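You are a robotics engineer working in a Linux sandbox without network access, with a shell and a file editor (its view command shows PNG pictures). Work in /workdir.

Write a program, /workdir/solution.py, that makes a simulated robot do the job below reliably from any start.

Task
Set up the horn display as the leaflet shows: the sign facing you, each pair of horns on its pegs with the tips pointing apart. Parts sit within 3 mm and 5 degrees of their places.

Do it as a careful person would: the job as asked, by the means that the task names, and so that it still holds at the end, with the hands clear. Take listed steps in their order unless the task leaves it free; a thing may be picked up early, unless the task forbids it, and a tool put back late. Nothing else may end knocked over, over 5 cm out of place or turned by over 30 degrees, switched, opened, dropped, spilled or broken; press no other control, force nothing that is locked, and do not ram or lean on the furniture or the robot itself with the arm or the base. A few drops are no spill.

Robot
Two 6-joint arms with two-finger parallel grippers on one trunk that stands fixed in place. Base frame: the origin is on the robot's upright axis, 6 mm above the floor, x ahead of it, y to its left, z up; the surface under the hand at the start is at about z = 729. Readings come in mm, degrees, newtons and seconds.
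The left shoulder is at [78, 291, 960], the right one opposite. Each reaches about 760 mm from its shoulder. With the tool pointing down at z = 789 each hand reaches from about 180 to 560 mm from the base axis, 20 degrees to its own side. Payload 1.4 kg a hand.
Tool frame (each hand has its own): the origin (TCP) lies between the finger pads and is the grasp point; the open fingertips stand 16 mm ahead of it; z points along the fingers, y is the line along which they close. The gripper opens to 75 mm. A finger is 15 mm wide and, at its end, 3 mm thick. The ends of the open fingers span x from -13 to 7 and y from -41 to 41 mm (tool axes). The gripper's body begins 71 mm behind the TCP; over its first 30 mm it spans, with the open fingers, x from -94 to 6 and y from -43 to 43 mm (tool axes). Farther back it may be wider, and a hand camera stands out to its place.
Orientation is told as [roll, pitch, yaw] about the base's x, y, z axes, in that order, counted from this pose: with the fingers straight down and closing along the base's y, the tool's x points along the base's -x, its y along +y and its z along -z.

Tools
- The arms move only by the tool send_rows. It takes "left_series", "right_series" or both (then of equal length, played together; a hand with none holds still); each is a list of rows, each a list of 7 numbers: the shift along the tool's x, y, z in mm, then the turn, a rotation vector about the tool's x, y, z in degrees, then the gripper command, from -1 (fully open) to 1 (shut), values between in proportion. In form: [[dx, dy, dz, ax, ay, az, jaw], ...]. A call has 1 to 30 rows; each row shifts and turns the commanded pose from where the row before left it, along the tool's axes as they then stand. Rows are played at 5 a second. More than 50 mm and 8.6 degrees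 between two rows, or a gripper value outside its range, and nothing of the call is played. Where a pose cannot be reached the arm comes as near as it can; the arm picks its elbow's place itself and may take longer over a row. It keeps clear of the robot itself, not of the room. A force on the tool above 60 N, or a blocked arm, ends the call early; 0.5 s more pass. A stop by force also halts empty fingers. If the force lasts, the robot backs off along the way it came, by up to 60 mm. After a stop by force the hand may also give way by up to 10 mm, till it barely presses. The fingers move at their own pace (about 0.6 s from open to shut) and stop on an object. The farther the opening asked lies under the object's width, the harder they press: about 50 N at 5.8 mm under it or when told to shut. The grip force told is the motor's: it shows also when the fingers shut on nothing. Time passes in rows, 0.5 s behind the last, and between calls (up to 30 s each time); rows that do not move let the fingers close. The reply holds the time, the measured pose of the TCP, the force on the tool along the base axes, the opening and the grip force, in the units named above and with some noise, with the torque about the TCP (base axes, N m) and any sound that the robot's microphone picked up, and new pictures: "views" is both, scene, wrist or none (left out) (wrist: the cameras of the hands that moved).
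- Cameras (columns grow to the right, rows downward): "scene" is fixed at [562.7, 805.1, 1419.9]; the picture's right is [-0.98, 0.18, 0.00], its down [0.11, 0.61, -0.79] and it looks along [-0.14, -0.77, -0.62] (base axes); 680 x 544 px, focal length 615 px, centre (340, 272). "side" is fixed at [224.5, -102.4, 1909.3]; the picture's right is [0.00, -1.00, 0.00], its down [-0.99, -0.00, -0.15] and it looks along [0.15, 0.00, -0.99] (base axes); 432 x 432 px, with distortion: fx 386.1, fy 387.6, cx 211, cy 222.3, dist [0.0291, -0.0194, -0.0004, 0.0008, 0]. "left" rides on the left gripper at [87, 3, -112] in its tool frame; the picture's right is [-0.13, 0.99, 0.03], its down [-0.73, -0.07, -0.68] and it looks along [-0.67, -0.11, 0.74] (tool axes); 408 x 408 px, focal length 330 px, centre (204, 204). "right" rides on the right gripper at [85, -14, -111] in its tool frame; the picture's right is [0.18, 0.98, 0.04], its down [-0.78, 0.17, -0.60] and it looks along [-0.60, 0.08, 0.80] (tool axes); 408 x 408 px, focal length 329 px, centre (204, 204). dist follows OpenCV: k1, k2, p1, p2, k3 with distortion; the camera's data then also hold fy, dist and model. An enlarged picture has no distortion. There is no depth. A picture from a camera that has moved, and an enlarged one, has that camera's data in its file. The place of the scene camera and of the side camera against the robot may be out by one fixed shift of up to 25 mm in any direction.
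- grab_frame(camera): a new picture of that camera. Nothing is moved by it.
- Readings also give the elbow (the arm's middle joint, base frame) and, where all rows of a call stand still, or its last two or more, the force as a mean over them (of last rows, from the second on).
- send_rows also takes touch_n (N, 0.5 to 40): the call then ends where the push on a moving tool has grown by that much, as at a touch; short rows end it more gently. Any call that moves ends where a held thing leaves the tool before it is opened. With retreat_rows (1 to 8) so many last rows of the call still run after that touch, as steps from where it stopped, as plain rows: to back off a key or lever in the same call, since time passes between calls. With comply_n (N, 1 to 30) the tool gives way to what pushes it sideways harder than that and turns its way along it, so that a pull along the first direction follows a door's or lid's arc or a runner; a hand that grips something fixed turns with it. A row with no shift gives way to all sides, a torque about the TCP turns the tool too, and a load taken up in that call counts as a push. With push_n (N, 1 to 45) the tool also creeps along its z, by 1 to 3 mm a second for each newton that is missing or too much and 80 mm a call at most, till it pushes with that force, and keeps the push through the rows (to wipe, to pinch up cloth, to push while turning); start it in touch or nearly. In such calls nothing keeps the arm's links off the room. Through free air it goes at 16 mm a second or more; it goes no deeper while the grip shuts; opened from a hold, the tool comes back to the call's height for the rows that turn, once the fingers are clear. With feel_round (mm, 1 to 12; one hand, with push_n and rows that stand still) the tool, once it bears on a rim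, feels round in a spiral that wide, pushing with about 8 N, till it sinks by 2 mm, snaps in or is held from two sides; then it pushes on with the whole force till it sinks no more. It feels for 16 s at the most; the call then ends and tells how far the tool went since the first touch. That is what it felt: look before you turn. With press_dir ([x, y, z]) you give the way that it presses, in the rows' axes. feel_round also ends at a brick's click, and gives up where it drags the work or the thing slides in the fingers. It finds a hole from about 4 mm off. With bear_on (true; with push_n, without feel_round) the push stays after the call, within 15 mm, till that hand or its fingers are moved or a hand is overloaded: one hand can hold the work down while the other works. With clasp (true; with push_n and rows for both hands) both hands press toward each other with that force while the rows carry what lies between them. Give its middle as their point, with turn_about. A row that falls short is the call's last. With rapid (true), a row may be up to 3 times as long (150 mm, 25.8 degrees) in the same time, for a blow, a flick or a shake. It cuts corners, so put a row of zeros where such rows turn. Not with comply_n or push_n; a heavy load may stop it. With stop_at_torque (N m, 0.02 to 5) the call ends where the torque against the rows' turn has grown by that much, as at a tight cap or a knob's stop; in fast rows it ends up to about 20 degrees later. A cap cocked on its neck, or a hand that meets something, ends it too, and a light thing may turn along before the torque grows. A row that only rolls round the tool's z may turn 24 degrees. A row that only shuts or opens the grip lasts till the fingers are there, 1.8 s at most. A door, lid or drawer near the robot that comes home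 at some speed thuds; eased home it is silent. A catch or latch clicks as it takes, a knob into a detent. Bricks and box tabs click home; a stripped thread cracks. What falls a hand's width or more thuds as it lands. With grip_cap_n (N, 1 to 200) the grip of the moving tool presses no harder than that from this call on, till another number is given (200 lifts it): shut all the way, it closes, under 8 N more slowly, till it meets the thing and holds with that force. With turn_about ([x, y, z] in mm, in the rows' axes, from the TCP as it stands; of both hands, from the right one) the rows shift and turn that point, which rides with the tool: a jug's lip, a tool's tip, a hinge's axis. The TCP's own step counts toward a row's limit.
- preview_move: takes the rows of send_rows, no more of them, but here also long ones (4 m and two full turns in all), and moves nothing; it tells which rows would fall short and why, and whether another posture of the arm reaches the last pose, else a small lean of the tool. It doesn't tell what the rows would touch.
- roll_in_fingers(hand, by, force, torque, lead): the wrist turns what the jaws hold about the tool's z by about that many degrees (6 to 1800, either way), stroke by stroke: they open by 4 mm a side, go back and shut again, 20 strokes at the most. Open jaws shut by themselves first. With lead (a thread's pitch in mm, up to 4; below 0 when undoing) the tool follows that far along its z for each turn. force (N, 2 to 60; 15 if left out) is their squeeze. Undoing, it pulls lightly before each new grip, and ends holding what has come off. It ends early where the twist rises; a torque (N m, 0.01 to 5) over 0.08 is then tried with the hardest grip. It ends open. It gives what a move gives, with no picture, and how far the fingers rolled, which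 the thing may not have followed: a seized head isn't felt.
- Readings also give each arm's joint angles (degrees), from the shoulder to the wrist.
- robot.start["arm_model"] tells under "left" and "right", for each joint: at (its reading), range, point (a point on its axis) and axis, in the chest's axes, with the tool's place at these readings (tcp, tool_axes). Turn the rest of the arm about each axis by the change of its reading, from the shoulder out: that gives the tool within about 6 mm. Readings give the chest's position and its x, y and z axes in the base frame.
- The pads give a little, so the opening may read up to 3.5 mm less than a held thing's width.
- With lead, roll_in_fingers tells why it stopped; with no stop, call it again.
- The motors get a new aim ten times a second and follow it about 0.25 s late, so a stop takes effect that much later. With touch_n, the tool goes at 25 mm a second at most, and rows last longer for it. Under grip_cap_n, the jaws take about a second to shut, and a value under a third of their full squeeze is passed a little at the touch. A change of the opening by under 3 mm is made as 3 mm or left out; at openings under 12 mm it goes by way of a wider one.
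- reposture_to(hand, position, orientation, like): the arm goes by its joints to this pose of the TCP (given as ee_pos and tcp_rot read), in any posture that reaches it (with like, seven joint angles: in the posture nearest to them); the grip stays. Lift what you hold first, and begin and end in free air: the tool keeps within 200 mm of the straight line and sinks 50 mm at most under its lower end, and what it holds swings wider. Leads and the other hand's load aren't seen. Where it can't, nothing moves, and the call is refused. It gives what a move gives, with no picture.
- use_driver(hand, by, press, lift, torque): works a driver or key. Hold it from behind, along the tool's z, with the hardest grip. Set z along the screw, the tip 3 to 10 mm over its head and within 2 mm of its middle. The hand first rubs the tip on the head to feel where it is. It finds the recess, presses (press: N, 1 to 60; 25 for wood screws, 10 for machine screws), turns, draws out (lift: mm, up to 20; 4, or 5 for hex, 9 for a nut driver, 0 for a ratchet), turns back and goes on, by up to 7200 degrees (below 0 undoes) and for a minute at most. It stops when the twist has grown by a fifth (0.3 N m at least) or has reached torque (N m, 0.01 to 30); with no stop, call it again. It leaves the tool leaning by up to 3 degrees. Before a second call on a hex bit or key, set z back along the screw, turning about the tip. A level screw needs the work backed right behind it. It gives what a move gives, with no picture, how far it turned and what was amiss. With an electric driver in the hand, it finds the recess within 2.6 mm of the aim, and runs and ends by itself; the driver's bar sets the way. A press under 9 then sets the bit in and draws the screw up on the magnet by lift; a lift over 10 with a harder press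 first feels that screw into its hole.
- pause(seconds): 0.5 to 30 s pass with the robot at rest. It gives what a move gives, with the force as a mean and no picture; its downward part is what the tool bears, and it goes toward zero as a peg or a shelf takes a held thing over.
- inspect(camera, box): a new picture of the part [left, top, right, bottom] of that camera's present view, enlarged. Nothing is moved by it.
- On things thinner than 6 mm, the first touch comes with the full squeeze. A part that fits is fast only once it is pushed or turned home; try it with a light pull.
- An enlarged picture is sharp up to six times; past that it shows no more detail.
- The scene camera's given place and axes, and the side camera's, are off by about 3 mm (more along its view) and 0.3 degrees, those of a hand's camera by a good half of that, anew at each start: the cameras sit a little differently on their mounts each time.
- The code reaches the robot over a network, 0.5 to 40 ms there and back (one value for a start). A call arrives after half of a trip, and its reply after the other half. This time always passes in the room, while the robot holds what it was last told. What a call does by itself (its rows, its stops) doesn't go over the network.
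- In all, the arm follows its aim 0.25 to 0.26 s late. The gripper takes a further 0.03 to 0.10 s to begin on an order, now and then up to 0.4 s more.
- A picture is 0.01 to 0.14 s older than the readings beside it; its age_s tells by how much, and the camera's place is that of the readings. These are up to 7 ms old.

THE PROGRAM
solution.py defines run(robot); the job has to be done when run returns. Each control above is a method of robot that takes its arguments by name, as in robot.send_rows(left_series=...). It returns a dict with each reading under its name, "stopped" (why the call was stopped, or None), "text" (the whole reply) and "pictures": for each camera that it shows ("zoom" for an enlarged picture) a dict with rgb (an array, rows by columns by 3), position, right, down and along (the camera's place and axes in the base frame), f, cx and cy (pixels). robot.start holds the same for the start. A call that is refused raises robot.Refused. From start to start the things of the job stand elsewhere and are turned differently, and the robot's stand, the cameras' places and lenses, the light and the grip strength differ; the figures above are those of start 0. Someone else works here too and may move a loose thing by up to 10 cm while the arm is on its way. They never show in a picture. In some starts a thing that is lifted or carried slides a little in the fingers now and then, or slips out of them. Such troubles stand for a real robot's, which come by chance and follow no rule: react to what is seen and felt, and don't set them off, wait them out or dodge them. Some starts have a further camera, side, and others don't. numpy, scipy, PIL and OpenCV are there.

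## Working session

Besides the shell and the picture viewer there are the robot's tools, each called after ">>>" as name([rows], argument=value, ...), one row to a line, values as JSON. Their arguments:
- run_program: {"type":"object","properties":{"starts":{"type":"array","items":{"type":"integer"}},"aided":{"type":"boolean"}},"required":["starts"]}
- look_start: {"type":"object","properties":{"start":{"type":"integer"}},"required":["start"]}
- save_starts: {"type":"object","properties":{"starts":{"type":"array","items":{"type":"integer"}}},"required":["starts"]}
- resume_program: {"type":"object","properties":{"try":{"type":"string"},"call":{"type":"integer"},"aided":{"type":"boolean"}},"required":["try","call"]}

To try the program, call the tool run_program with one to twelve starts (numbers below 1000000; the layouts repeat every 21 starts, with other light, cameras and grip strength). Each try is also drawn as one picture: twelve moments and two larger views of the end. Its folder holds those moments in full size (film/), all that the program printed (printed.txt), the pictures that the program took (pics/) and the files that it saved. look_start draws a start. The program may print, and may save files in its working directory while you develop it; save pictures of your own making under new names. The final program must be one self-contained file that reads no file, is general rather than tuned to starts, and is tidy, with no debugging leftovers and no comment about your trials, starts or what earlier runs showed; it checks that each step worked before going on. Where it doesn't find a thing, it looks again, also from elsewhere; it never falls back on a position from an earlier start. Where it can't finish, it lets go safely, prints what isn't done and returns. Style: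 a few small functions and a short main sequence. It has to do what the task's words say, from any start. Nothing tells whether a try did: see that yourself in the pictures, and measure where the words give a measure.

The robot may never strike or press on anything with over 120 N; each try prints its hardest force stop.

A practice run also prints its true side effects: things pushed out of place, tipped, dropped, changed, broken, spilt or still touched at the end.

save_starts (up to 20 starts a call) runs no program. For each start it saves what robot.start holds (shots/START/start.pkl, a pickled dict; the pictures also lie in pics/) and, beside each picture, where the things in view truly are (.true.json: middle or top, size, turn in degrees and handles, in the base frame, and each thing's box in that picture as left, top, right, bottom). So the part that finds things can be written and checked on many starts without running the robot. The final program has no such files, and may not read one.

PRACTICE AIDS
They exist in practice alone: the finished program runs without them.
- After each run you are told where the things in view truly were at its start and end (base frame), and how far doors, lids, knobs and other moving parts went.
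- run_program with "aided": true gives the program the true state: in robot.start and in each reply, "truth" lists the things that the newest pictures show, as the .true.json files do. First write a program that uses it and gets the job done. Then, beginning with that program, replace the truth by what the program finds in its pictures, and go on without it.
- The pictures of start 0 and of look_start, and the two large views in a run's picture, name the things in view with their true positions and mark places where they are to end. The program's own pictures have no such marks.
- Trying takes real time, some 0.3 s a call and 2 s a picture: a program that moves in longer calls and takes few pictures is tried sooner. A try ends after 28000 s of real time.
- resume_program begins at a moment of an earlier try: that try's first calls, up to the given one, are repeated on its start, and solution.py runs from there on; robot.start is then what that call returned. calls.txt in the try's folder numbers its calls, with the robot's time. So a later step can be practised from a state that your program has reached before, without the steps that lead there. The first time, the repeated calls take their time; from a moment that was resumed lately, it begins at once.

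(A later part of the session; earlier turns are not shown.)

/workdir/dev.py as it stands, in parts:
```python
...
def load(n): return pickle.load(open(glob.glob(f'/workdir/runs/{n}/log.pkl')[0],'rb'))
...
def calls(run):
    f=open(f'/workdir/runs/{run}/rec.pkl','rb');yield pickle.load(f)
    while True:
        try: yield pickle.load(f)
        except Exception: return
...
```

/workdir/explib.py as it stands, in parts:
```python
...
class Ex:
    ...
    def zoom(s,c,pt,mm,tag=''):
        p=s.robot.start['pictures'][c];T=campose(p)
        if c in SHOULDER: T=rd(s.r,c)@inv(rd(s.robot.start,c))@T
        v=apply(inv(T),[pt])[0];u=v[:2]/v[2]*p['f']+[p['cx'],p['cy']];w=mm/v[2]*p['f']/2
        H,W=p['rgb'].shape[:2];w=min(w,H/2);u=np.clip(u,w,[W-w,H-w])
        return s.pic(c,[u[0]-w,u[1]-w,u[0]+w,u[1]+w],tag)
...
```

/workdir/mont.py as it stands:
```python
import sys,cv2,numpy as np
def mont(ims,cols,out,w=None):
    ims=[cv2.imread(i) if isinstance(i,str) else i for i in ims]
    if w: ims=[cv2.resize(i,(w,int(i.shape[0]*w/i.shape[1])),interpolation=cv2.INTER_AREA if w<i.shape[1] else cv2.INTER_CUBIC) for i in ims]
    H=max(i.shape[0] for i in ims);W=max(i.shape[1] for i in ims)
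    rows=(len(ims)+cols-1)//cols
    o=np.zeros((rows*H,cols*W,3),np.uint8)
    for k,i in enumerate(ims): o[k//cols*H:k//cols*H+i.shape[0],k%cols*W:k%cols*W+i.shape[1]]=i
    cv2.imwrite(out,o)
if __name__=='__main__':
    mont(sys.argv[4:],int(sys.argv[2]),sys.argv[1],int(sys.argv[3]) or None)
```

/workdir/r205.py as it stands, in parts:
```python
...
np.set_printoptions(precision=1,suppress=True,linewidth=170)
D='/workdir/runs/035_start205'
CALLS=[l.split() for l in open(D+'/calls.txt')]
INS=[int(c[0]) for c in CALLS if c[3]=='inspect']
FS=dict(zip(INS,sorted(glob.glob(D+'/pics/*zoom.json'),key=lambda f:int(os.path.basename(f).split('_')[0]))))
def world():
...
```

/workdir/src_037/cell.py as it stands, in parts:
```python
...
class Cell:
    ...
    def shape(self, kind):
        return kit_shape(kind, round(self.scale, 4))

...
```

>>> run_program(starts=[213,216,220,221,222,224,225,226,227,229,230,231])

```text
start 213: the program ran to its end; ended at 3257 s after 2143 calls; force stops 0; side effects: ds red1 on the floor; picture: runs/037_start213/film.png
truly, at the start (base frame, mm): stepped side middle [490.0, 98.0, 829.0], turned 90.0 degrees; peg shelf middle [295.0, 69.0, 767.0], turned 82.0 degrees; stepped side middle [428.0, -291.0, 829.0], turned 79.0 degrees; peg shelf middle [250.0, -257.0, 767.0], turned 82.0 degrees; stall sign middle [346.0, -84.0, 785.0], turned 82.0 degrees; black stall horn middle [365.0, 106.0, 782.0], turned 81.0 degrees; black stall horn middle [533.0, 178.0, 782.0], turned -60.0 degrees; red stall horn middle [340.0, -502.0, 782.0], turned -104.0 degrees; red stall horn middle [564.0, 297.0, 771.0], turned -143.0 degrees; gold stall horn middle [506.0, -415.0, 782.0], turned -141.0 degrees; gold stall horn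 middle [476.0, -488.0, 782.0], turned -73.0 degrees; green stall horn middle [317.0, -355.0, 782.0], turned -92.0 degrees; green stall horn middle [383.0, -341.0, 782.0], turned -107.0 degrees; white stall horn middle [486.0, 248.0, 782.0], turned 173.0 degrees; white stall horn middle [440.0, 185.0, 782.0], turned 173.0 degrees; blue stall horn middle [301.0, -599.0, 749.0], turned 77.0 degrees
truly, at the end (base frame, mm): stepped side middle [496.0, 5.0, 834.0], turned -98.0 degrees; peg shelf middle [437.0, -117.0, 814.0], turned 82.0 degrees; stepped side middle [462.0, -249.0, 834.0], turned -98.0 degrees; peg shelf middle [491.0, -124.0, 857.0], turned 82.0 degrees; stall sign middle [532.0, -129.0, 917.0], turned -98.0 degrees; black stall horn middle [503.0, -36.0, 889.0], turned -7.0 degrees; black stall horn middle [496.0, -94.0, 889.0], turned 174.0 degrees; red stall horn middle [479.0, -213.0, 889.0], turned 172.0 degrees; red stall horn middle [-465.0, 517.0, 15.0], turned -16.0 degrees; gold stall horn middle [441.0, -86.0, 845.0], turned 173.0 degrees; gold stall horn middle [449.0, -28.0, 845.0], turned -10.0 degrees; green stall horn middle [425.0, -205.0, 845.0], turned 174.0 degrees; green stall horn middle [433.0, -148.0, 845.0], turned -10.0 degrees; white stall horn middle [389.0, -79.0, 801.0], turned 173.0 degrees; white stall horn middle [397.0, -21.0, 801.0], turned -10.0 degrees; blue stall horn middle [380.0, -140.0, 801.0], turned -8.0 degrees
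At the lower shelf: the place for the shelf is not where it should be.
At the left red horn: the left arm was stopped (stopped in row 23 (left hand): the held thing left the tool; the commanded pose is now the measured one).
At the left red horn: the horn has slipped out of the fingers.
Not found: 1 of the horn parts.
Not found: 1 of the horn parts.
Not found: 1 of the horn parts.
Not done: left red horn.

start 216: the program ran to its end; ended at 2076 s after 1633 calls; force stops 0; side effects: none; picture: runs/037_start216/film.png
truly, at the start (base frame, mm): stepped side middle [601.0, 69.0, 833.0], turned 80.0 degrees; peg shelf middle [389.0, 65.0, 771.0], turned 78.0 degrees; stepped side middle [534.0, -316.0, 833.0], turned 80.0 degrees; peg shelf middle [342.0, -243.0, 771.0], turned 80.0 degrees; stall sign middle [434.0, -101.0, 789.0], turned 80.0 degrees; black stall horn middle [551.0, 213.0, 786.0], turned -56.0 degrees; black stall horn middle [516.0, -509.0, 786.0], turned 65.0 degrees; blue stall horn middle [469.0, -370.0, 786.0], turned 157.0 degrees; blue stall horn middle [637.0, 231.0, 786.0], turned -144.0 degrees; red stall horn middle [667.0, 118.0, 786.0], turned -174.0 degrees; red stall horn middle [705.0, 255.0, 786.0], turned 152.0 degrees; green stall horn middle [323.0, -456.0, 786.0], turned 135.0 degrees; green stall horn middle [465.0, 381.0, 753.0], turned 141.0 degrees; white stall horn middle [578.0, -431.0, 786.0], turned -152.0 degrees; white stall horn middle [393.0, -328.0, 786.0], turned 39.0 degrees; gold stall horn middle [441.0, 273.0, 786.0], turned 14.0 degrees
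truly, at the end (base frame, mm): stepped side middle [605.0, 1.0, 838.0], turned -100.0 degrees; peg shelf middle [542.0, -119.0, 817.0], turned 80.0 degrees; stepped side middle [562.0, -253.0, 838.0], turned -100.0 degrees; peg shelf middle [596.0, -128.0, 861.0], turned -100.0 degrees; stall sign middle [636.0, -135.0, 922.0], turned -100.0 degrees; black stall horn middle [611.0, -39.0, 893.0], turned -10.0 degrees; black stall horn middle [601.0, -97.0, 893.0], turned 170.0 degrees; blue stall horn middle [581.0, -216.0, 893.0], turned 170.0 degrees; blue stall horn middle [590.0, -158.0, 893.0], turned -10.0 degrees; red stall horn middle [557.0, -31.0, 849.0], turned -9.0 degrees; red stall horn middle [547.0, -89.0, 849.0], turned 173.0 degrees; green stall horn middle [526.0, -208.0, 849.0], turned 172.0 degrees; green stall horn middle [536.0, -150.0, 849.0], turned -10.0 degrees; white stall horn middle [494.0, -80.0, 805.0], turned 169.0 degrees; white stall horn middle [504.0, -22.0, 805.0], turned -10.0 degrees; gold stall horn middle [483.0, -141.0, 805.0], turned -12.0 degrees
At the right black horn: the right arm was stopped (stopped in row 15 (right hand): the held thing left the tool; the commanded pose is now the measured one).
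At the right black horn: something is in the way of the right hand.
The display is set up.

start 220: the program ran to its end; ended at 1766 s after 1451 calls; force stops 0; side effects: none; picture: runs/037_start220/film.png
truly, at the start (base frame, mm): stepped side middle [561.0, 257.0, 837.0], turned 101.0 degrees; peg shelf middle [364.0, 213.0, 773.0], turned 99.0 degrees; stepped side middle [635.0, -133.0, 837.0], turned 101.0 degrees; peg shelf middle [438.0, -140.0, 773.0], turned 101.0 degrees; stall sign middle [463.0, 37.0, 792.0], turned 101.0 degrees; black stall horn middle [307.0, 416.0, 789.0], turned 100.0 degrees; black stall horn middle [475.0, -328.0, 789.0], turned -125.0 degrees; gold stall horn middle [736.0, -295.0, 789.0], turned -48.0 degrees; gold stall horn middle [679.0, -330.0, 789.0], turned 69.0 degrees; blue stall horn middle [441.0, 369.0, 789.0], turned 63.0 degrees; blue stall horn middle [604.0, 449.0, 789.0], turned 106.0 degrees; green stall horn middle [658.0, 331.0, 778.0], turned 28.0 degrees; green stall horn middle [436.0, 290.0, 789.0], turned -15.0 degrees; white stall horn middle [551.0, -359.0, 789.0], turned 126.0 degrees; white stall horn middle [421.0, 426.0, 789.0], turned 171.0 degrees; red stall horn middle [531.0, -183.0, 789.0], turned 26.0 degrees
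truly, at the end (base frame, mm): stepped side middle [640.0, -63.0, 842.0], turned -79.0 degrees; peg shelf middle [573.0, 57.0, 821.0], turned 101.0 degrees; stepped side middle [591.0, 194.0, 842.0], turned -79.0 degrees; peg shelf middle [627.0, 68.0, 866.0], turned 101.0 degrees; stall sign middle [669.0, 75.0, 927.0], turned -79.0 degrees; black stall horn middle [611.0, 157.0, 898.0], turned 13.0 degrees; black stall horn middle [622.0, 99.0, 898.0], turned -168.0 degrees; gold stall horn middle [633.0, 37.0, 898.0], turned 11.0 degrees; gold stall horn middle [645.0, -21.0, 898.0], turned -169.0 degrees; blue stall horn middle [568.0, 88.0, 853.0], turned -168.0 degrees; blue stall horn middle [556.0, 147.0, 853.0], turned 11.0 degrees; green stall horn middle [580.0, 26.0, 853.0], turned 11.0 degrees; green stall horn middle [590.0, -32.0, 853.0], turned -169.0 degrees; white stall horn middle [513.0, 78.0, 809.0], turned -171.0 degrees; white stall horn middle [503.0, 137.0, 809.0], turned 10.0 degrees; red stall horn middle [525.0, 16.0, 809.0], turned 11.0 degrees
At the left white horn: the left arm was stopped (stopped in row 18 (left hand): the held thing left the tool; the commanded pose is now the measured one).
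The display is set up.

start 221: the program ran to its end; ended at 1668 s after 1344 calls; force stops 0; side effects: none; picture: runs/037_start221/film.png
truly, at the start (base frame, mm): stepped side middle [554.0, 44.0, 830.0], turned 80.0 degrees; peg shelf middle [361.0, 50.0, 768.0], turned 81.0 degrees; stepped side middle [485.0, -339.0, 830.0], turned 80.0 degrees; peg shelf middle [287.0, -283.0, 768.0], turned 83.0 degrees; stall sign middle [387.0, -123.0, 786.0], turned 80.0 degrees; black stall horn middle [504.0, -538.0, 783.0], turned -171.0 degrees; black stall horn middle [512.0, 200.0, 783.0], turned -85.0 degrees; red stall horn middle [547.0, -439.0, 783.0], turned 166.0 degrees; red stall horn middle [352.0, -316.0, 783.0], turned 160.0 degrees; blue stall horn middle [592.0, 222.0, 783.0], turned -44.0 degrees; blue stall horn middle [636.0, 105.0, 783.0], turned -18.0 degrees; green stall horn middle [759.0, 175.0, 750.0], turned -179.0 degrees; green stall horn middle [602.0, 278.0, 772.0], turned -52.0 degrees; white stall horn middle [426.0, -566.0, 772.0], turned 179.0 degrees; white stall horn middle [338.0, -397.0, 783.0], turned 10.0 degrees; gold stall horn middle [424.0, 226.0, 783.0], turned -53.0 degrees
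truly, at the end (base frame, mm): stepped side middle [560.0, -24.0, 835.0], turned -100.0 degrees; peg shelf middle [495.0, -143.0, 815.0], turned 80.0 degrees; stepped side middle [514.0, -277.0, 835.0], turned -100.0 degrees; peg shelf middle [549.0, -153.0, 858.0], turned -100.0 degrees; stall sign middle [590.0, -159.0, 919.0], turned -100.0 degrees; black stall horn middle [554.0, -122.0, 890.0], turned 169.0 degrees; black stall horn middle [565.0, -65.0, 890.0], turned -10.0 degrees; red stall horn middle [533.0, -241.0, 890.0], turned 170.0 degrees; red stall horn middle [543.0, -184.0, 890.0], turned -9.0 degrees; blue stall horn middle [511.0, -55.0, 846.0], turned -12.0 degrees; blue stall horn middle [501.0, -113.0, 846.0], turned 170.0 degrees; green stall horn middle [490.0, -174.0, 846.0], turned -11.0 degrees; green stall horn middle [479.0, -231.0, 846.0], turned 171.0 degrees; white stall horn middle [448.0, -102.0, 802.0], turned 169.0 degrees; white stall horn middle [459.0, -45.0, 802.0], turned -12.0 degrees; gold stall horn middle [437.0, -164.0, 802.0], turned -9.0 degrees
At the left blue horn: the horn has slid in the fingers.
At the left green horn: something is in the way to the horn.
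The display is set up.

start 222: the program ran to its end; ended at 3312 s after 2973 calls; force stops 0; side effects: none; picture: runs/037_start222/film.png
truly, at the start (base frame, mm): stepped side middle [547.0, 109.0, 824.0], turned 77.0 degrees; peg shelf middle [356.0, 124.0, 762.0], turned 77.0 degrees; stepped side middle [459.0, -267.0, 824.0], turned 77.0 degrees; peg shelf middle [281.0, -195.0, 762.0], turned 77.0 degrees; stall sign middle [373.0, -49.0, 780.0], turned 77.0 degrees; black stall horn middle [425.0, 335.0, 777.0], turned 58.0 degrees; black stall horn middle [611.0, -396.0, 744.0], turned 147.0 degrees; gold stall horn middle [540.0, 352.0, 766.0], turned 0.0 degrees; gold stall horn middle [269.0, -511.0, 745.0], turned 177.0 degrees; blue stall horn middle [400.0, -376.0, 777.0], turned 42.0 degrees; blue stall horn middle [441.0, 140.0, 777.0], turned -92.0 degrees; green stall horn middle [663.0, 234.0, 777.0], turned -101.0 degrees; green stall horn middle [218.0, -370.0, 777.0], turned -59.0 degrees; white stall horn middle [446.0, -505.0, 766.0], turned 164.0 degrees; white stall horn middle [246.0, -461.0, 766.0], turned 123.0 degrees; red stall horn middle [552.0, 157.0, 777.0], turned -176.0 degrees
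truly, at the end (base frame, mm): stepped side middle [491.0, -206.0, 828.0], turned -103.0 degrees; peg shelf middle [480.0, -73.0, 808.0], turned 77.0 degrees; stepped side middle [548.0, 41.0, 828.0], turned -103.0 degrees; peg shelf middle [532.0, -85.0, 852.0], turned 77.0 degrees; stall sign middle [571.0, -94.0, 911.0], turned -103.0 degrees; black stall horn middle [552.0, 2.0, 883.0], turned -10.0 degrees; black stall horn middle [539.0, -54.0, 883.0], turned 165.0 degrees; gold stall horn middle [512.0, -171.0, 883.0], turned 169.0 degrees; gold stall horn middle [525.0, -115.0, 883.0], turned -11.0 degrees; blue stall horn middle [486.0, -43.0, 839.0], turned 168.0 degrees; blue stall horn middle [499.0, 13.0, 839.0], turned -13.0 degrees; green stall horn middle [460.0, -160.0, 839.0], turned 169.0 degrees; green stall horn middle [473.0, -104.0, 839.0], turned -13.0 degrees; white stall horn middle [434.0, -31.0, 796.0], turned 168.0 degrees; white stall horn middle [447.0, 25.0, 796.0], turned -11.0 degrees; red stall horn middle [407.0, -148.0, 796.0], turned 168.0 degrees
At the left side: the right arm was stopped (stopped in row 9 (right hand): the held thing left the tool; the commanded pose is now the measured one).
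At the lower shelf: the right arm was stopped (stopped in row 3 (right hand): the held thing left the tool; the commanded pose is now the measured one).
At the sign: the sign did not go into its joints.
At the sign: the sign did not go into its joints.
At the sign: the sign did not go into its joints.
At the sign: the sign did not go into its joints.
At the sign: the sign did not go into its joints.
At the sign: the sign did not go into its joints.
At the sign: the right arm was stopped (out of reach).
At the right black horn: the right arm was stopped (stopped in row 4 (right hand): the held thing left the tool; the commanded pose is now the measured one).
The display is set up.

start 224: the program ran to its end; ended at 1781 s after 1535 calls; force stops 0; side effects: none; picture: runs/037_start224/film.png
truly, at the start (base frame, mm): stepped side middle [550.0, 170.0, 823.0], turned 90.0 degrees; peg shelf middle [345.0, 155.0, 759.0], turned 93.0 degrees; stepped side middle [568.0, -199.0, 823.0], turned 92.0 degrees; peg shelf middle [357.0, -168.0, 759.0], turned 98.0 degrees; stall sign middle [422.0, -5.0, 778.0], turned 92.0 degrees; black stall horn middle [699.0, 407.0, 741.0], turned -96.0 degrees; black stall horn middle [346.0, 374.0, 774.0], turned -41.0 degrees; gold stall horn middle [387.0, -385.0, 774.0], turned -87.0 degrees; gold stall horn middle [497.0, -407.0, 774.0], turned 64.0 degrees; red stall horn middle [561.0, 253.0, 774.0], turned 171.0 degrees; red stall horn middle [484.0, 390.0, 774.0], turned 72.0 degrees; green stall horn middle [521.0, -361.0, 774.0], turned -140.0 degrees; green stall horn middle [588.0, -313.0, 774.0], turned 134.0 degrees; white stall horn middle [612.0, 361.0, 774.0], turned -75.0 degrees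; white stall horn middle [452.0, -238.0, 774.0], turned 84.0 degrees; blue stall horn middle [731.0, -377.0, 741.0], turned -132.0 degrees
truly, at the end (base frame, mm): stepped side middle [573.0, 131.0, 828.0], turned -88.0 degrees; peg shelf middle [591.0, 1.0, 852.0], turned 92.0 degrees; stepped side middle [583.0, -131.0, 828.0], turned -88.0 degrees; peg shelf middle [535.0, -2.0, 807.0], turned 92.0 degrees; stall sign middle [633.0, 1.0, 913.0], turned -88.0 degrees; black stall horn middle [590.0, 33.0, 884.0], turned -176.0 degrees; black stall horn middle [587.0, 93.0, 884.0], turned 3.0 degrees; gold stall horn middle [594.0, -91.0, 884.0], turned 180.0 degrees; gold stall horn middle [592.0, -30.0, 884.0], turned 3.0 degrees; red stall horn middle [534.0, 30.0, 839.0], turned -177.0 degrees; red stall horn middle [532.0, 90.0, 839.0], turned 1.0 degrees; green stall horn middle [539.0, -94.0, 839.0], turned -178.0 degrees; green stall horn middle [537.0, -34.0, 839.0], turned 0.0 degrees; white stall horn middle [476.0, 88.0, 794.0], turned 2.0 degrees; white stall horn middle [479.0, 29.0, 794.0], turned -179.0 degrees; blue stall horn middle [481.0, -36.0, 794.0], turned 2.0 degrees
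The display is set up.

start 225: the program ran to its end; ended at 1871 s after 1546 calls; force stops 0; side effects: none; picture: runs/037_start225/film.png
truly, at the start (base frame, mm): stepped side middle [488.0, 249.0, 832.0], turned 94.0 degrees; peg shelf middle [304.0, 208.0, 771.0], turned 94.0 degrees; stepped side middle [514.0, -131.0, 832.0], turned 94.0 degrees; peg shelf middle [326.0, -115.0, 771.0], turned 94.0 degrees; stall sign middle [370.0, 50.0, 789.0], turned 94.0 degrees; black stall horn middle [574.0, -197.0, 786.0], turned 174.0 degrees; black stall horn middle [417.0, -237.0, 786.0], turned -142.0 degrees; blue stall horn middle [336.0, -408.0, 754.0], turned 146.0 degrees; blue stall horn middle [466.0, -316.0, 786.0], turned -17.0 degrees; red stall horn middle [490.0, 385.0, 786.0], turned -56.0 degrees; red stall horn middle [528.0, 477.0, 775.0], turned -112.0 degrees; green stall horn middle [557.0, 340.0, 786.0], turned -32.0 degrees; green stall horn middle [268.0, 398.0, 786.0], turned 115.0 degrees; white stall horn middle [630.0, -223.0, 775.0], turned 175.0 degrees; white stall horn middle [515.0, -317.0, 786.0], turned 43.0 degrees; gold stall horn middle [427.0, 432.0, 786.0], turned -10.0 degrees
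truly, at the end (base frame, mm): stepped side middle [527.0, -66.0, 837.0], turned -86.0 degrees; peg shelf middle [530.0, 61.0, 860.0], turned 94.0 degrees; stepped side middle [510.0, 185.0, 837.0], turned -86.0 degrees; peg shelf middle [477.0, 57.0, 817.0], turned 94.0 degrees; stall sign middle [571.0, 63.0, 919.0], turned -86.0 degrees; black stall horn middle [524.0, 148.0, 891.0], turned 3.0 degrees; black stall horn middle [528.0, 91.0, 891.0], turned -176.0 degrees; blue stall horn middle [532.0, 30.0, 891.0], turned 3.0 degrees; blue stall horn middle [536.0, -27.0, 891.0], turned -176.0 degrees; red stall horn middle [471.0, 144.0, 848.0], turned 5.0 degrees; red stall horn middle [475.0, 87.0, 848.0], turned -176.0 degrees; green stall horn middle [483.0, -31.0, 848.0], turned -174.0 degrees; green stall horn middle [478.0, 27.0, 848.0], turned 4.0 degrees; white stall horn middle [423.0, 84.0, 805.0], turned -176.0 degrees; white stall horn middle [419.0, 142.0, 805.0], turned 3.0 degrees; gold stall horn middle [426.0, 23.0, 805.0], turned 4.0 degrees
The display is set up.

start 226: the program ran to its end; ended at 1671 s after 1424 calls; force stops 0; side effects: none; picture: runs/037_start226/film.png
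truly, at the start (base frame, mm): stepped side middle [452.0, 164.0, 817.0], turned 101.0 degrees; peg shelf middle [262.0, 139.0, 754.0], turned 95.0 degrees; stepped side middle [484.0, -204.0, 817.0], turned 95.0 degrees; peg shelf middle [290.0, -192.0, 754.0], turned 95.0 degrees; stall sign middle [333.0, -21.0, 773.0], turned 95.0 degrees; black stall horn middle [517.0, 427.0, 758.0], turned -158.0 degrees; black stall horn middle [567.0, -380.0, 769.0], turned 136.0 degrees; blue stall horn middle [246.0, 352.0, 769.0], turned 104.0 degrees; blue stall horn middle [375.0, 379.0, 769.0], turned -156.0 degrees; red stall horn middle [580.0, -280.0, 769.0], turned 109.0 degrees; red stall horn middle [409.0, -378.0, 769.0], turned 60.0 degrees; green stall horn middle [477.0, -254.0, 769.0], turned 163.0 degrees; green stall horn middle [300.0, -412.0, 769.0], turned 31.0 degrees; white stall horn middle [388.0, -416.0, 769.0], turned 23.0 degrees; white stall horn middle [451.0, 326.0, 769.0], turned -106.0 degrees; gold stall horn middle [586.0, 332.0, 736.0], turned -54.0 degrees
truly, at the end (base frame, mm): stepped side middle [474.0, 120.0, 821.0], turned -85.0 degrees; peg shelf middle [498.0, -7.0, 845.0], turned 95.0 degrees; stepped side middle [496.0, -137.0, 821.0], turned -85.0 degrees; peg shelf middle [443.0, -12.0, 801.0], turned 95.0 degrees; stall sign middle [539.0, -5.0, 906.0], turned -85.0 degrees; black stall horn middle [489.0, 82.0, 877.0], turned 6.0 degrees; black stall horn middle [495.0, 24.0, 877.0], turned -174.0 degrees; blue stall horn middle [500.0, -38.0, 877.0], turned 6.0 degrees; blue stall horn middle [506.0, -97.0, 877.0], turned -174.0 degrees; red stall horn middle [441.0, 19.0, 833.0], turned -174.0 degrees; red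 stall horn middle [436.0, 77.0, 833.0], turned 7.0 degrees; green stall horn middle [451.0, -102.0, 833.0], turned -175.0 degrees; green stall horn middle [446.0, -44.0, 833.0], turned 5.0 degrees; white stall horn middle [382.0, 73.0, 789.0], turned 3.0 degrees; white stall horn middle [386.0, 15.0, 789.0], turned -174.0 degrees; gold stall horn middle [392.0, -47.0, 789.0], turned 5.0 degrees
The display is set up.

start 227: the program ran to its end; ended at 1513 s after 1298 calls; force stops 0; side effects: none; picture: runs/037_start227/film.png
truly, at the start (base frame, mm): stepped side middle [513.0, 75.0, 818.0], turned 80.0 degrees; peg shelf middle [325.0, 79.0, 757.0], turned 80.0 degrees; stepped side middle [455.0, -278.0, 818.0], turned 85.0 degrees; peg shelf middle [270.0, -238.0, 757.0], turned 80.0 degrees; stall sign middle [351.0, -89.0, 775.0], turned 80.0 degrees; black stall horn middle [316.0, -351.0, 772.0], turned 115.0 degrees; black stall horn middle [492.0, -376.0, 772.0], turned 109.0 degrees; gold stall horn middle [224.0, -456.0, 772.0], turned 152.0 degrees; gold stall horn middle [283.0, -476.0, 772.0], turned -5.0 degrees; red stall horn middle [393.0, -379.0, 772.0], turned -143.0 degrees; red stall horn middle [427.0, 279.0, 772.0], turned -81.0 degrees; green stall horn middle [438.0, -459.0, 772.0], turned -21.0 degrees; green stall horn middle [646.0, 199.0, 761.0], turned 91.0 degrees; white stall horn middle [480.0, 210.0, 772.0], turned -133.0 degrees; white stall horn middle [334.0, 259.0, 772.0], turned -157.0 degrees; blue stall horn middle [561.0, 113.0, 772.0], turned 14.0 degrees
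truly, at the end (base frame, mm): stepped side middle [519.0, 9.0, 822.0], turned -100.0 degrees; peg shelf middle [458.0, -107.0, 803.0], turned 80.0 degrees; stepped side middle [476.0, -237.0, 822.0], turned -100.0 degrees; peg shelf middle [509.0, -116.0, 845.0], turned 80.0 degrees; stall sign middle [549.0, -122.0, 904.0], turned -100.0 degrees; black stall horn middle [524.0, -31.0, 876.0], turned -10.0 degrees; black stall horn middle [514.0, -87.0, 876.0], turned 171.0 degrees; gold stall horn middle [504.0, -146.0, 876.0], turned -10.0 degrees; gold stall horn middle [495.0, -202.0, 876.0], turned 171.0 degrees; red stall horn middle [462.0, -77.0, 833.0], turned 170.0 degrees; red stall horn middle [472.0, -21.0, 833.0], turned -8.0 degrees; green stall horn middle [443.0, -192.0, 833.0], turned 171.0 degrees; green stall horn middle [453.0, -136.0, 833.0], turned -10.0 degrees; white stall horn middle [411.0, -68.0, 791.0], turned 171.0 degrees; white stall horn middle [420.0, -12.0, 791.0], turned -10.0 degrees; blue stall horn middle [400.0, -128.0, 791.0], turned -12.0 degrees
The display is set up.

start 229: the program ran to its end; ended at 1799 s after 1522 calls; force stops 0; side effects: none; picture: runs/037_start229/film.png
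truly, at the start (base frame, mm): stepped side middle [544.0, 156.0, 827.0], turned 89.0 degrees; peg shelf middle [355.0, 129.0, 765.0], turned 89.0 degrees; stepped side middle [540.0, -229.0, 827.0], turned 89.0 degrees; peg shelf middle [333.0, -189.0, 765.0], turned 88.0 degrees; stall sign middle [409.0, -35.0, 783.0], turned 89.0 degrees; black stall horn middle [620.0, 314.0, 780.0], turned -176.0 degrees; black stall horn middle [461.0, -429.0, 780.0], turned -15.0 degrees; blue stall horn middle [460.0, 205.0, 780.0], turned -37.0 degrees; blue stall horn middle [414.0, 401.0, 769.0], turned -27.0 degrees; red stall horn middle [383.0, -460.0, 769.0], turned 42.0 degrees; red stall horn middle [528.0, 283.0, 780.0], turned -17.0 degrees; green stall horn middle [589.0, 201.0, 780.0], turned 102.0 degrees; green stall horn middle [496.0, -308.0, 780.0], turned 63.0 degrees; white stall horn middle [435.0, -305.0, 780.0], turned 45.0 degrees; white stall horn middle [619.0, -436.0, 780.0], turned 159.0 degrees; gold stall horn middle [548.0, 358.0, 780.0], turned 165.0 degrees
truly, at the end (base frame, mm): stepped side middle [562.0, 91.0, 831.0], turned -91.0 degrees; peg shelf middle [573.0, -36.0, 854.0], turned 89.0 degrees; stepped side middle [558.0, -163.0, 831.0], turned -91.0 degrees; peg shelf middle [518.0, -35.0, 811.0], turned 89.0 degrees; stall sign middle [613.0, -36.0, 914.0], turned -91.0 degrees; black stall horn middle [573.0, -5.0, 886.0], turned -178.0 degrees; black stall horn middle [574.0, 53.0, 886.0], turned -1.0 degrees; blue stall horn middle [572.0, -67.0, 886.0], turned -1.0 degrees; blue stall horn middle [572.0, -125.0, 886.0], turned -180.0 degrees; red stall horn middle [519.0, -4.0, 842.0], turned 180.0 degrees; red stall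 horn middle [519.0, 53.0, 842.0], turned 0.0 degrees; green stall horn middle [517.0, -123.0, 842.0], turned -180.0 degrees; green stall horn middle [518.0, -66.0, 842.0], turned 0.0 degrees; white stall horn middle [466.0, 54.0, 799.0], turned -2.0 degrees; white stall horn middle [465.0, -4.0, 799.0], turned 179.0 degrees; gold stall horn middle [464.0, -66.0, 799.0], turned -2.0 degrees
The display is set up.

start 230: the program ran to its end; ended at 1562 s after 1324 calls; force stops 0; side effects: none; picture: runs/037_start230/film.png
truly, at the start (base frame, mm): stepped side middle [541.0, 181.0, 812.0], turned 85.0 degrees; peg shelf middle [363.0, 161.0, 753.0], turned 81.0 degrees; stepped side middle [550.0, -168.0, 813.0], turned -89.0 degrees; peg shelf middle [352.0, -150.0, 753.0], turned 89.0 degrees; stall sign middle [418.0, 17.0, 771.0], turned 91.0 degrees; black stall horn middle [503.0, -310.0, 767.0], turned 129.0 degrees; black stall horn middle [663.0, -316.0, 757.0], turned 137.0 degrees; gold stall horn middle [509.0, 359.0, 767.0], turned -42.0 degrees; gold stall horn middle [574.0, -263.0, 767.0], turned -151.0 degrees; red stall horn middle [437.0, -176.0, 767.0], turned -36.0 degrees; red stall horn middle [564.0, 434.0, 757.0], turned 95.0 degrees; green stall horn middle [375.0, 368.0, 767.0], turned -7.0 degrees; green stall horn middle [658.0, 292.0, 757.0], turned -125.0 degrees; white stall horn middle [379.0, -353.0, 767.0], turned -61.0 degrees; white stall horn middle [500.0, -409.0, 757.0], turned -178.0 degrees; blue stall horn middle [587.0, 253.0, 767.0], turned 127.0 degrees
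truly, at the end (base frame, mm): stepped side middle [563.0, 141.0, 817.0], turned -89.0 degrees; peg shelf middle [523.0, 17.0, 797.0], turned 91.0 degrees; stepped side middle [565.0, -105.0, 817.0], turned -89.0 degrees; peg shelf middle [576.0, 18.0, 839.0], turned 91.0 degrees; stall sign middle [615.0, 18.0, 897.0], turned -89.0 degrees; black stall horn middle [575.0, 103.0, 870.0], turned 0.0 degrees; black stall horn middle [576.0, 48.0, 870.0], turned -179.0 degrees; gold stall horn middle [576.0, -12.0, 870.0], turned 1.0 degrees; gold stall horn middle [577.0, -68.0, 870.0], turned -177.0 degrees; red stall horn middle [523.0, 47.0, 828.0], turned -179.0 degrees; red stall horn middle [523.0, 102.0, 828.0], turned 2.0 degrees; green stall horn middle [524.0, -13.0, 828.0], turned 0.0 degrees; green stall horn middle [524.0, -69.0, 828.0], turned -179.0 degrees; white stall horn middle [472.0, 103.0, 786.0], turned -1.0 degrees; white stall horn middle [472.0, 47.0, 786.0], turned 180.0 degrees; blue stall horn middle [473.0, -69.0, 786.0], turned 178.0 degrees
The display is set up.

start 231: the program ran to its end; ended at 2244 s after 1810 calls; force stops 0; side effects: none; picture: runs/037_start231/film.png
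truly, at the start (base frame, mm): stepped side middle [581.0, 57.0, 823.0], turned 83.0 degrees; peg shelf middle [382.0, 53.0, 759.0], turned -97.0 degrees; stepped side middle [529.0, -338.0, 823.0], turned 83.0 degrees; peg shelf middle [338.0, -283.0, 759.0], turned 83.0 degrees; stall sign middle [418.0, -123.0, 778.0], turned 83.0 degrees; black stall horn middle [613.0, 270.0, 774.0], turned 154.0 degrees; black stall horn middle [479.0, 203.0, 774.0], turned -156.0 degrees; red stall horn middle [625.0, 124.0, 774.0], turned -162.0 degrees; red stall horn middle [467.0, -536.0, 774.0], turned -13.0 degrees; gold stall horn middle [515.0, 377.0, 741.0], turned -175.0 degrees; gold stall horn middle [571.0, 123.0, 774.0], turned -146.0 degrees; green stall horn middle [532.0, -513.0, 774.0], turned 92.0 degrees; green stall horn middle [415.0, -316.0, 774.0], turned -17.0 degrees; white stall horn middle [358.0, -515.0, 774.0], turned 61.0 degrees; white stall horn middle [662.0, -549.0, 745.0], turned -97.0 degrees; blue stall horn middle [678.0, 232.0, 774.0], turned 124.0 degrees
truly, at the end (base frame, mm): stepped side middle [589.0, -11.0, 827.0], turned -97.0 degrees; peg shelf middle [530.0, -137.0, 807.0], turned -97.0 degrees; stepped side middle [556.0, -273.0, 827.0], turned -97.0 degrees; peg shelf middle [585.0, -143.0, 851.0], turned 83.0 degrees; stall sign middle [627.0, -148.0, 913.0], turned -97.0 degrees; black stall horn middle [588.0, -111.0, 884.0], turned 175.0 degrees; black stall horn middle [596.0, -52.0, 884.0], turned -7.0 degrees; red stall horn middle [580.0, -175.0, 884.0], turned -6.0 degrees; red stall horn middle [573.0, -234.0, 884.0], turned 173.0 degrees; gold stall horn middle [534.0, -106.0, 839.0], turned 174.0 degrees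; gold stall horn middle [541.0, -46.0, 839.0], turned -7.0 degrees; green stall horn middle [518.0, -228.0, 839.0], turned 172.0 degrees; green stall horn middle [526.0, -169.0, 839.0], turned -9.0 degrees; white stall horn middle [486.0, -39.0, 794.0], turned -9.0 degrees; white stall horn middle [478.0, -98.0, 794.0], turned 170.0 degrees; blue stall horn middle [471.0, -162.0, 794.0], turned -6.0 degrees
At the left side: the side has slid in the fingers.
At the left red horn: the right arm was stopped (stopped in row 6 (right hand): the held thing left the tool; the commanded pose is now the measured one).
At the left gold horn: the left arm was stopped (stopped in row 5 (left hand): the held thing left the tool; the commanded pose is now the measured one).
At the left gold horn: the right arm was stopped (stopped in row 8 (right hand): the held thing left the tool; the commanded pose is now the measured one).
The display is set up.
```

```bash
cd /workdir && cmp solution.py runs/037_start213/solution.py && echo same; cp -r src src_037; cat > tmp/a.py <<'E'
import glob,json,os,cv2,numpy as np
from mont import mont
ims=[]
for s in (213,216,220,221,222,224,225,226,227,229,230,231):
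    fs=sorted(glob.glob(f'runs/037_start{s}/pics/*.json'),key=lambda f:int(os.path.basename(f).split('_')[0]))
    near=[f for f in fs[-40:] if json.load(open(f))['position'][2]<1200][-4:]
    for f in near[:3]:
        im=cv2.imread(f[:-5]+'.png'); cv2.putText(im,str(s),(5,35),0,1.2,(0,255,255),3); ims.append(im)
mont(ims,6,'tmp/m.png',230)
E
python - < tmp/a.py
```

```text
same
```

View /workdir/tmp/m.png

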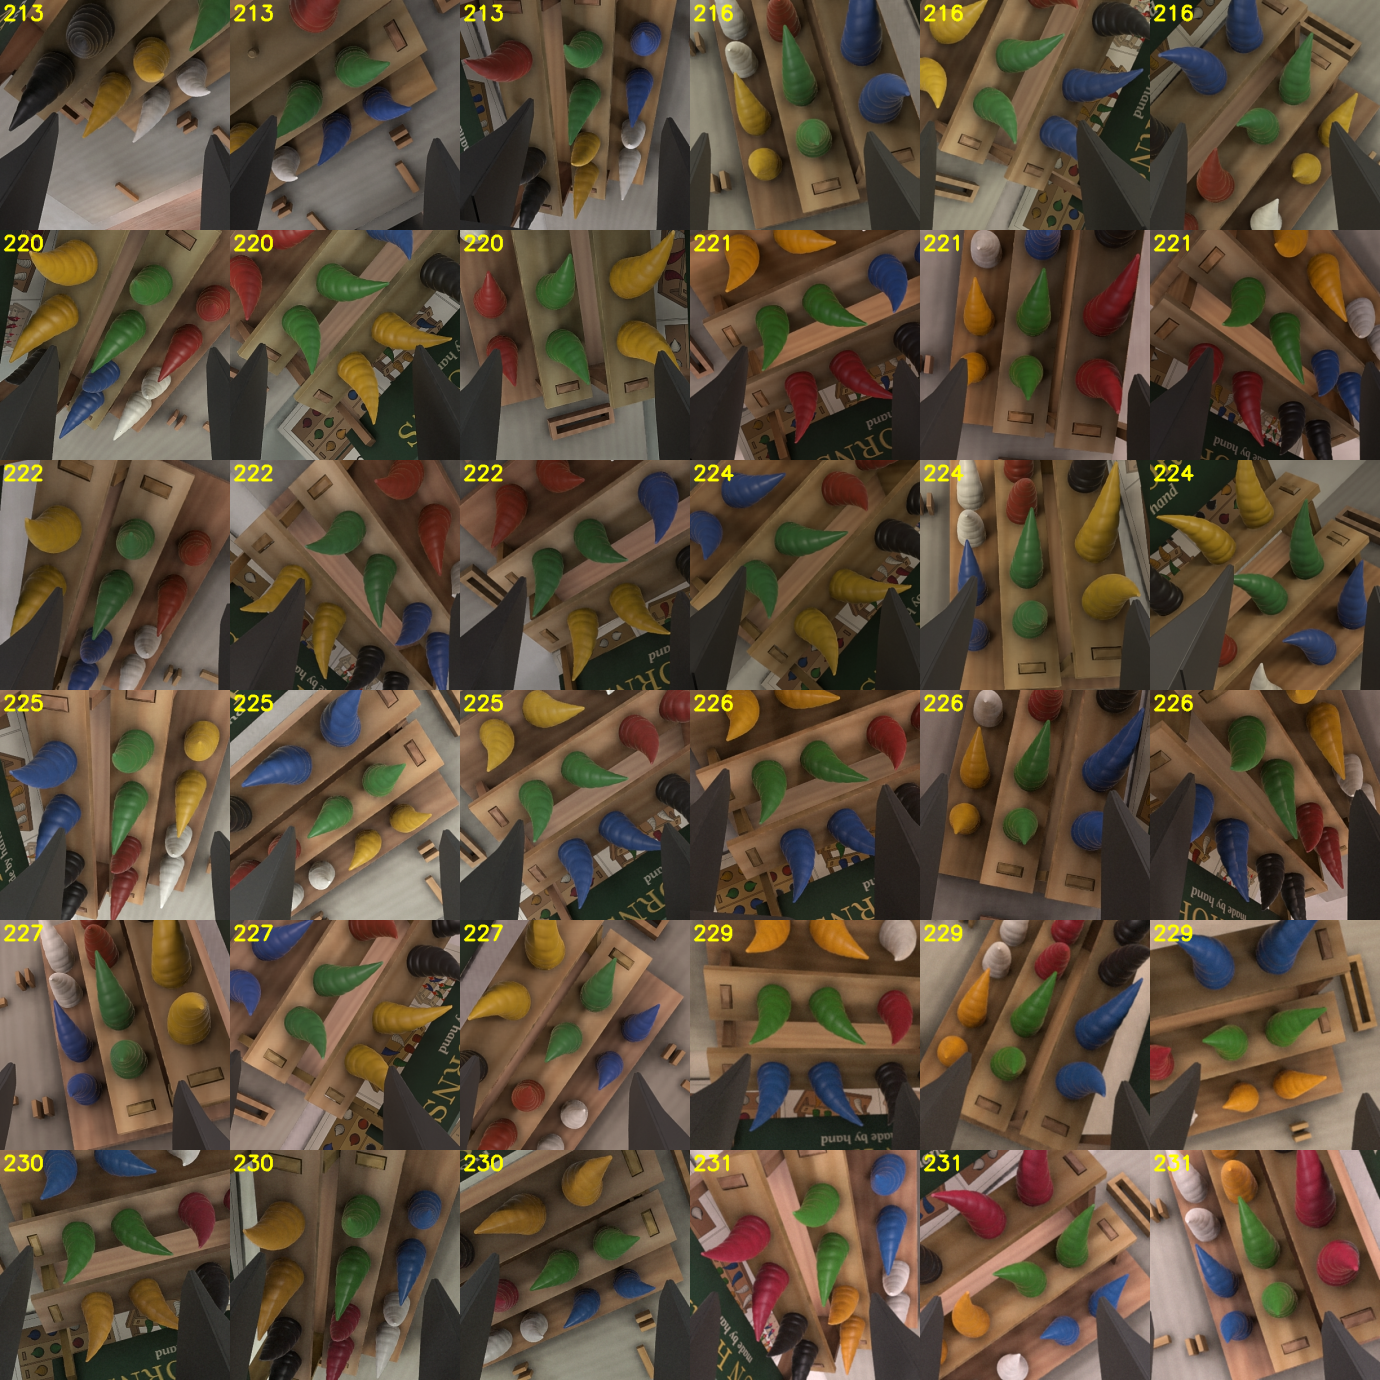

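```bash
cd /workdir && cat > pv.py <<'E'
# pv.py RUN from to [step]: montage of the zoom pictures of a try between two calls
import glob,json,os,sys,cv2,numpy as np
from mont import mont
def listing(run):
    d='/workdir/runs/'+run;C=[l.split() for l in open(d+'/calls.txt')]
    I=[(int(c[0]),float(c[1])) for c in C if c[3]=='inspect']
    F=sorted(glob.glob(d+'/pics/*zoom.json'),key=lambda f:int(os.path.basename(f).split('_')[0]))
    return [(n,t,f,json.load(open(f))) for (n,t),f in zip(I,F)]
def sheet(L,cols=8,w=200):
    ims=[]
    for n,t,f,j in L:
        im=cv2.imread(f[:-5]+'.png');im=cv2.resize(im,(w,int(w*im.shape[0]/im.shape[1])),interpolation=cv2.INTER_AREA);im=(255*(im/255)**.75).astype('u1');cv2.putText(im,f'{n} {t:.0f}',(3,16),0,.55,(0,255,255),2);ims.append(im)
    mont(ims,cols,'/workdir/tmp/m.png')
E
cat > tmp/a.py <<'E'
from pv import *
L=listing('037_start213')
C=[l.split() for l in open('runs/037_start213/calls.txt')]
T=np.array([float(c[1]) for c in C]);print([(i+2,int(T[i+1]),int(g)) for i,g in enumerate(np.diff(T)) if g>14][:30])
E
python - < tmp/a.py; ls runs/037_start213/film runs/037_start222/film
```

```text
[(95, 188, 31), (814, 988, 32), (899, 1172, 30), (976, 1332, 30), (1567, 2143, 30), (1643, 2298, 32), (1718, 2455, 33), (1877, 2738, 33), (1953, 2896, 30), (2031, 3072, 34)]
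runs/037_start213/film:
00_0s.png
01_58s.png
02_148s.png
03_272s.png
04_526s.png
05_813s.png
06_1117s.png
07_1403s.png
08_1928s.png
09_2377s.png
10_3094s.png
11_3257s.png

runs/037_start222/film:
00_0s.png
01_56s.png
02_146s.png
03_272s.png
04_460s.png
05_878s.png
06_1081s.png
07_1485s.png
08_1831s.png
09_2258s.png
10_3085s.png
11_3312s.png
```

```bash
cd /workdir && cat > tmp/a.py <<'E'
from pv import *
L=[x for x in listing('037_start213') if 752<x[0]<812]
print([(x[0],np.round(x[3]['position']).astype(int).tolist()) for x in L if x[3]['position'][2]<1250])
sheet(L[-32:],8,190)
E
python - < tmp/a.py; sed -n '770,812p' runs/037_start213/calls.txt | awk '{printf "%s:%s:%s ",$1,$2,substr($4,1,1)}'; sed -n '125,150p' src/cell.py
```

```text
[(753, [138, -269, 1139]), (756, [248, 178, 1065]), (758, [428, 102, 1138]), (761, [420, 266, 1079]), (763, [238, -301, 1116]), (765, [98, -169, 1079]), (767, [392, -234, 1118]), (769, [241, -307, 1048]), (771, [333, -492, 1084]), (773, [332, -326, 1074]), (775, [152, -380, 1107]), (777, [191, -578, 1068]), (779, [158, -403, 1076]), (781, [124, -556, 1096]), (784, [390, -501, 1123]), (786, [427, -342, 1038]), (789, [377, 155, 1102]), (791, [128, 135, 1045]), (793, [488, 211, 1084]), (795, [330, 103, 1071]), (797, [464, 262, 1102]), (799, [321, 126, 1018]), (801, [221, 285, 1100]), (803, [384, 203, 1131]), (805, [261, 325, 1096]), (807, [383, 387, 1117]), (809, [412, 174, 1038]), (811, [426, 406, 1064])]
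770:885.4:s 771:885.4:i 772:888.6:s 773:888.6:i 774:891.2:s 775:891.2:i 776:894.4:s 777:894.4:i 778:897.2:s 779:897.2:i 780:899.4:s 781:899.4:i 782:906.0:s 783:907.9:s 784:907.9:i 785:910.5:s 786:910.5:i 787:913.5:s 788:915.0:s 789:915.1:i 790:918.8:s 791:918.9:i 792:921.8:s 793:921.8:i 794:925.1:s 795:925.1:i 796:928.1:s 797:928.1:i 798:932.0:s 799:932.0:i 800:934.6:s 801:934.6:i 802:937.6:s 803:937.6:i 804:940.4:s 805:940.4:i 806:943.8:s 807:943.8:i 808:948.2:s 809:948.2:i 810:952.4:s 811:952.4:i 812:954.8:s     def hazard(self, a, b):
        """How much harm a fall of the load would do on a leg: more high up, near things and at the bench's edge."""
        (postures, gaps, free), base, load = self.leg(a, b), self.cell.base, self.arm.held
        middles = apply(inv(base.T) @ self.arm.tool_at(postures) @ load.T, [load.shape.middle])[:, 0]
        falls, aside = np.maximum(middles[:, 2] - 30, 0), base.shape.distance(middles * [1, 1, 0])
        nearness = 5 / (1 + np.exp(aside / 20)) + (22 / np.maximum(gaps, 6)) ** 2
        risks = 0.5 + (falls / 55) ** 2 + nearness + 3 * overhang(middles)
        return risks.mean() * norm((b - a) * self.LEVERS) + 1e5 * (free < len(postures))

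    def lowered(self, stops):
        """The way, bent bit by bit to lessen its hazard."""
        stops = [q for a, b in zip(stops, stops[1:])
                 for q in np.linspace(a, b, int(norm((b - a) * self.LEVERS) / 160) + 2, False)] + stops[-1:]
        hazards = [self.hazard(a, b) for a, b in zip(stops, stops[1:])]
        for i in self.random.integers(1, len(stops) - 1, 50 * len(stops)):
            before, here, after = stops[i - 1:i + 2]
            blend = here + self.random.random() ** 2 * ((before + after) / 2 - here)
            shift = self.random.normal(-12 * Z, 32) * self.random.random()
            q, room = self.arm.reach(pose(shift) @ self.arm.tool_at(blend))
            trial = [self.hazard(before, q), self.hazard(q, after)] if room > 3 else [np.inf]
            if sum(trial) < min(sum(hazards[i - 1:i + 1]), 1e5):
                stops[i], hazards[i - 1:i + 1] = q, trial
        return stops


def travel(cell, arm, goal, short=0):
```

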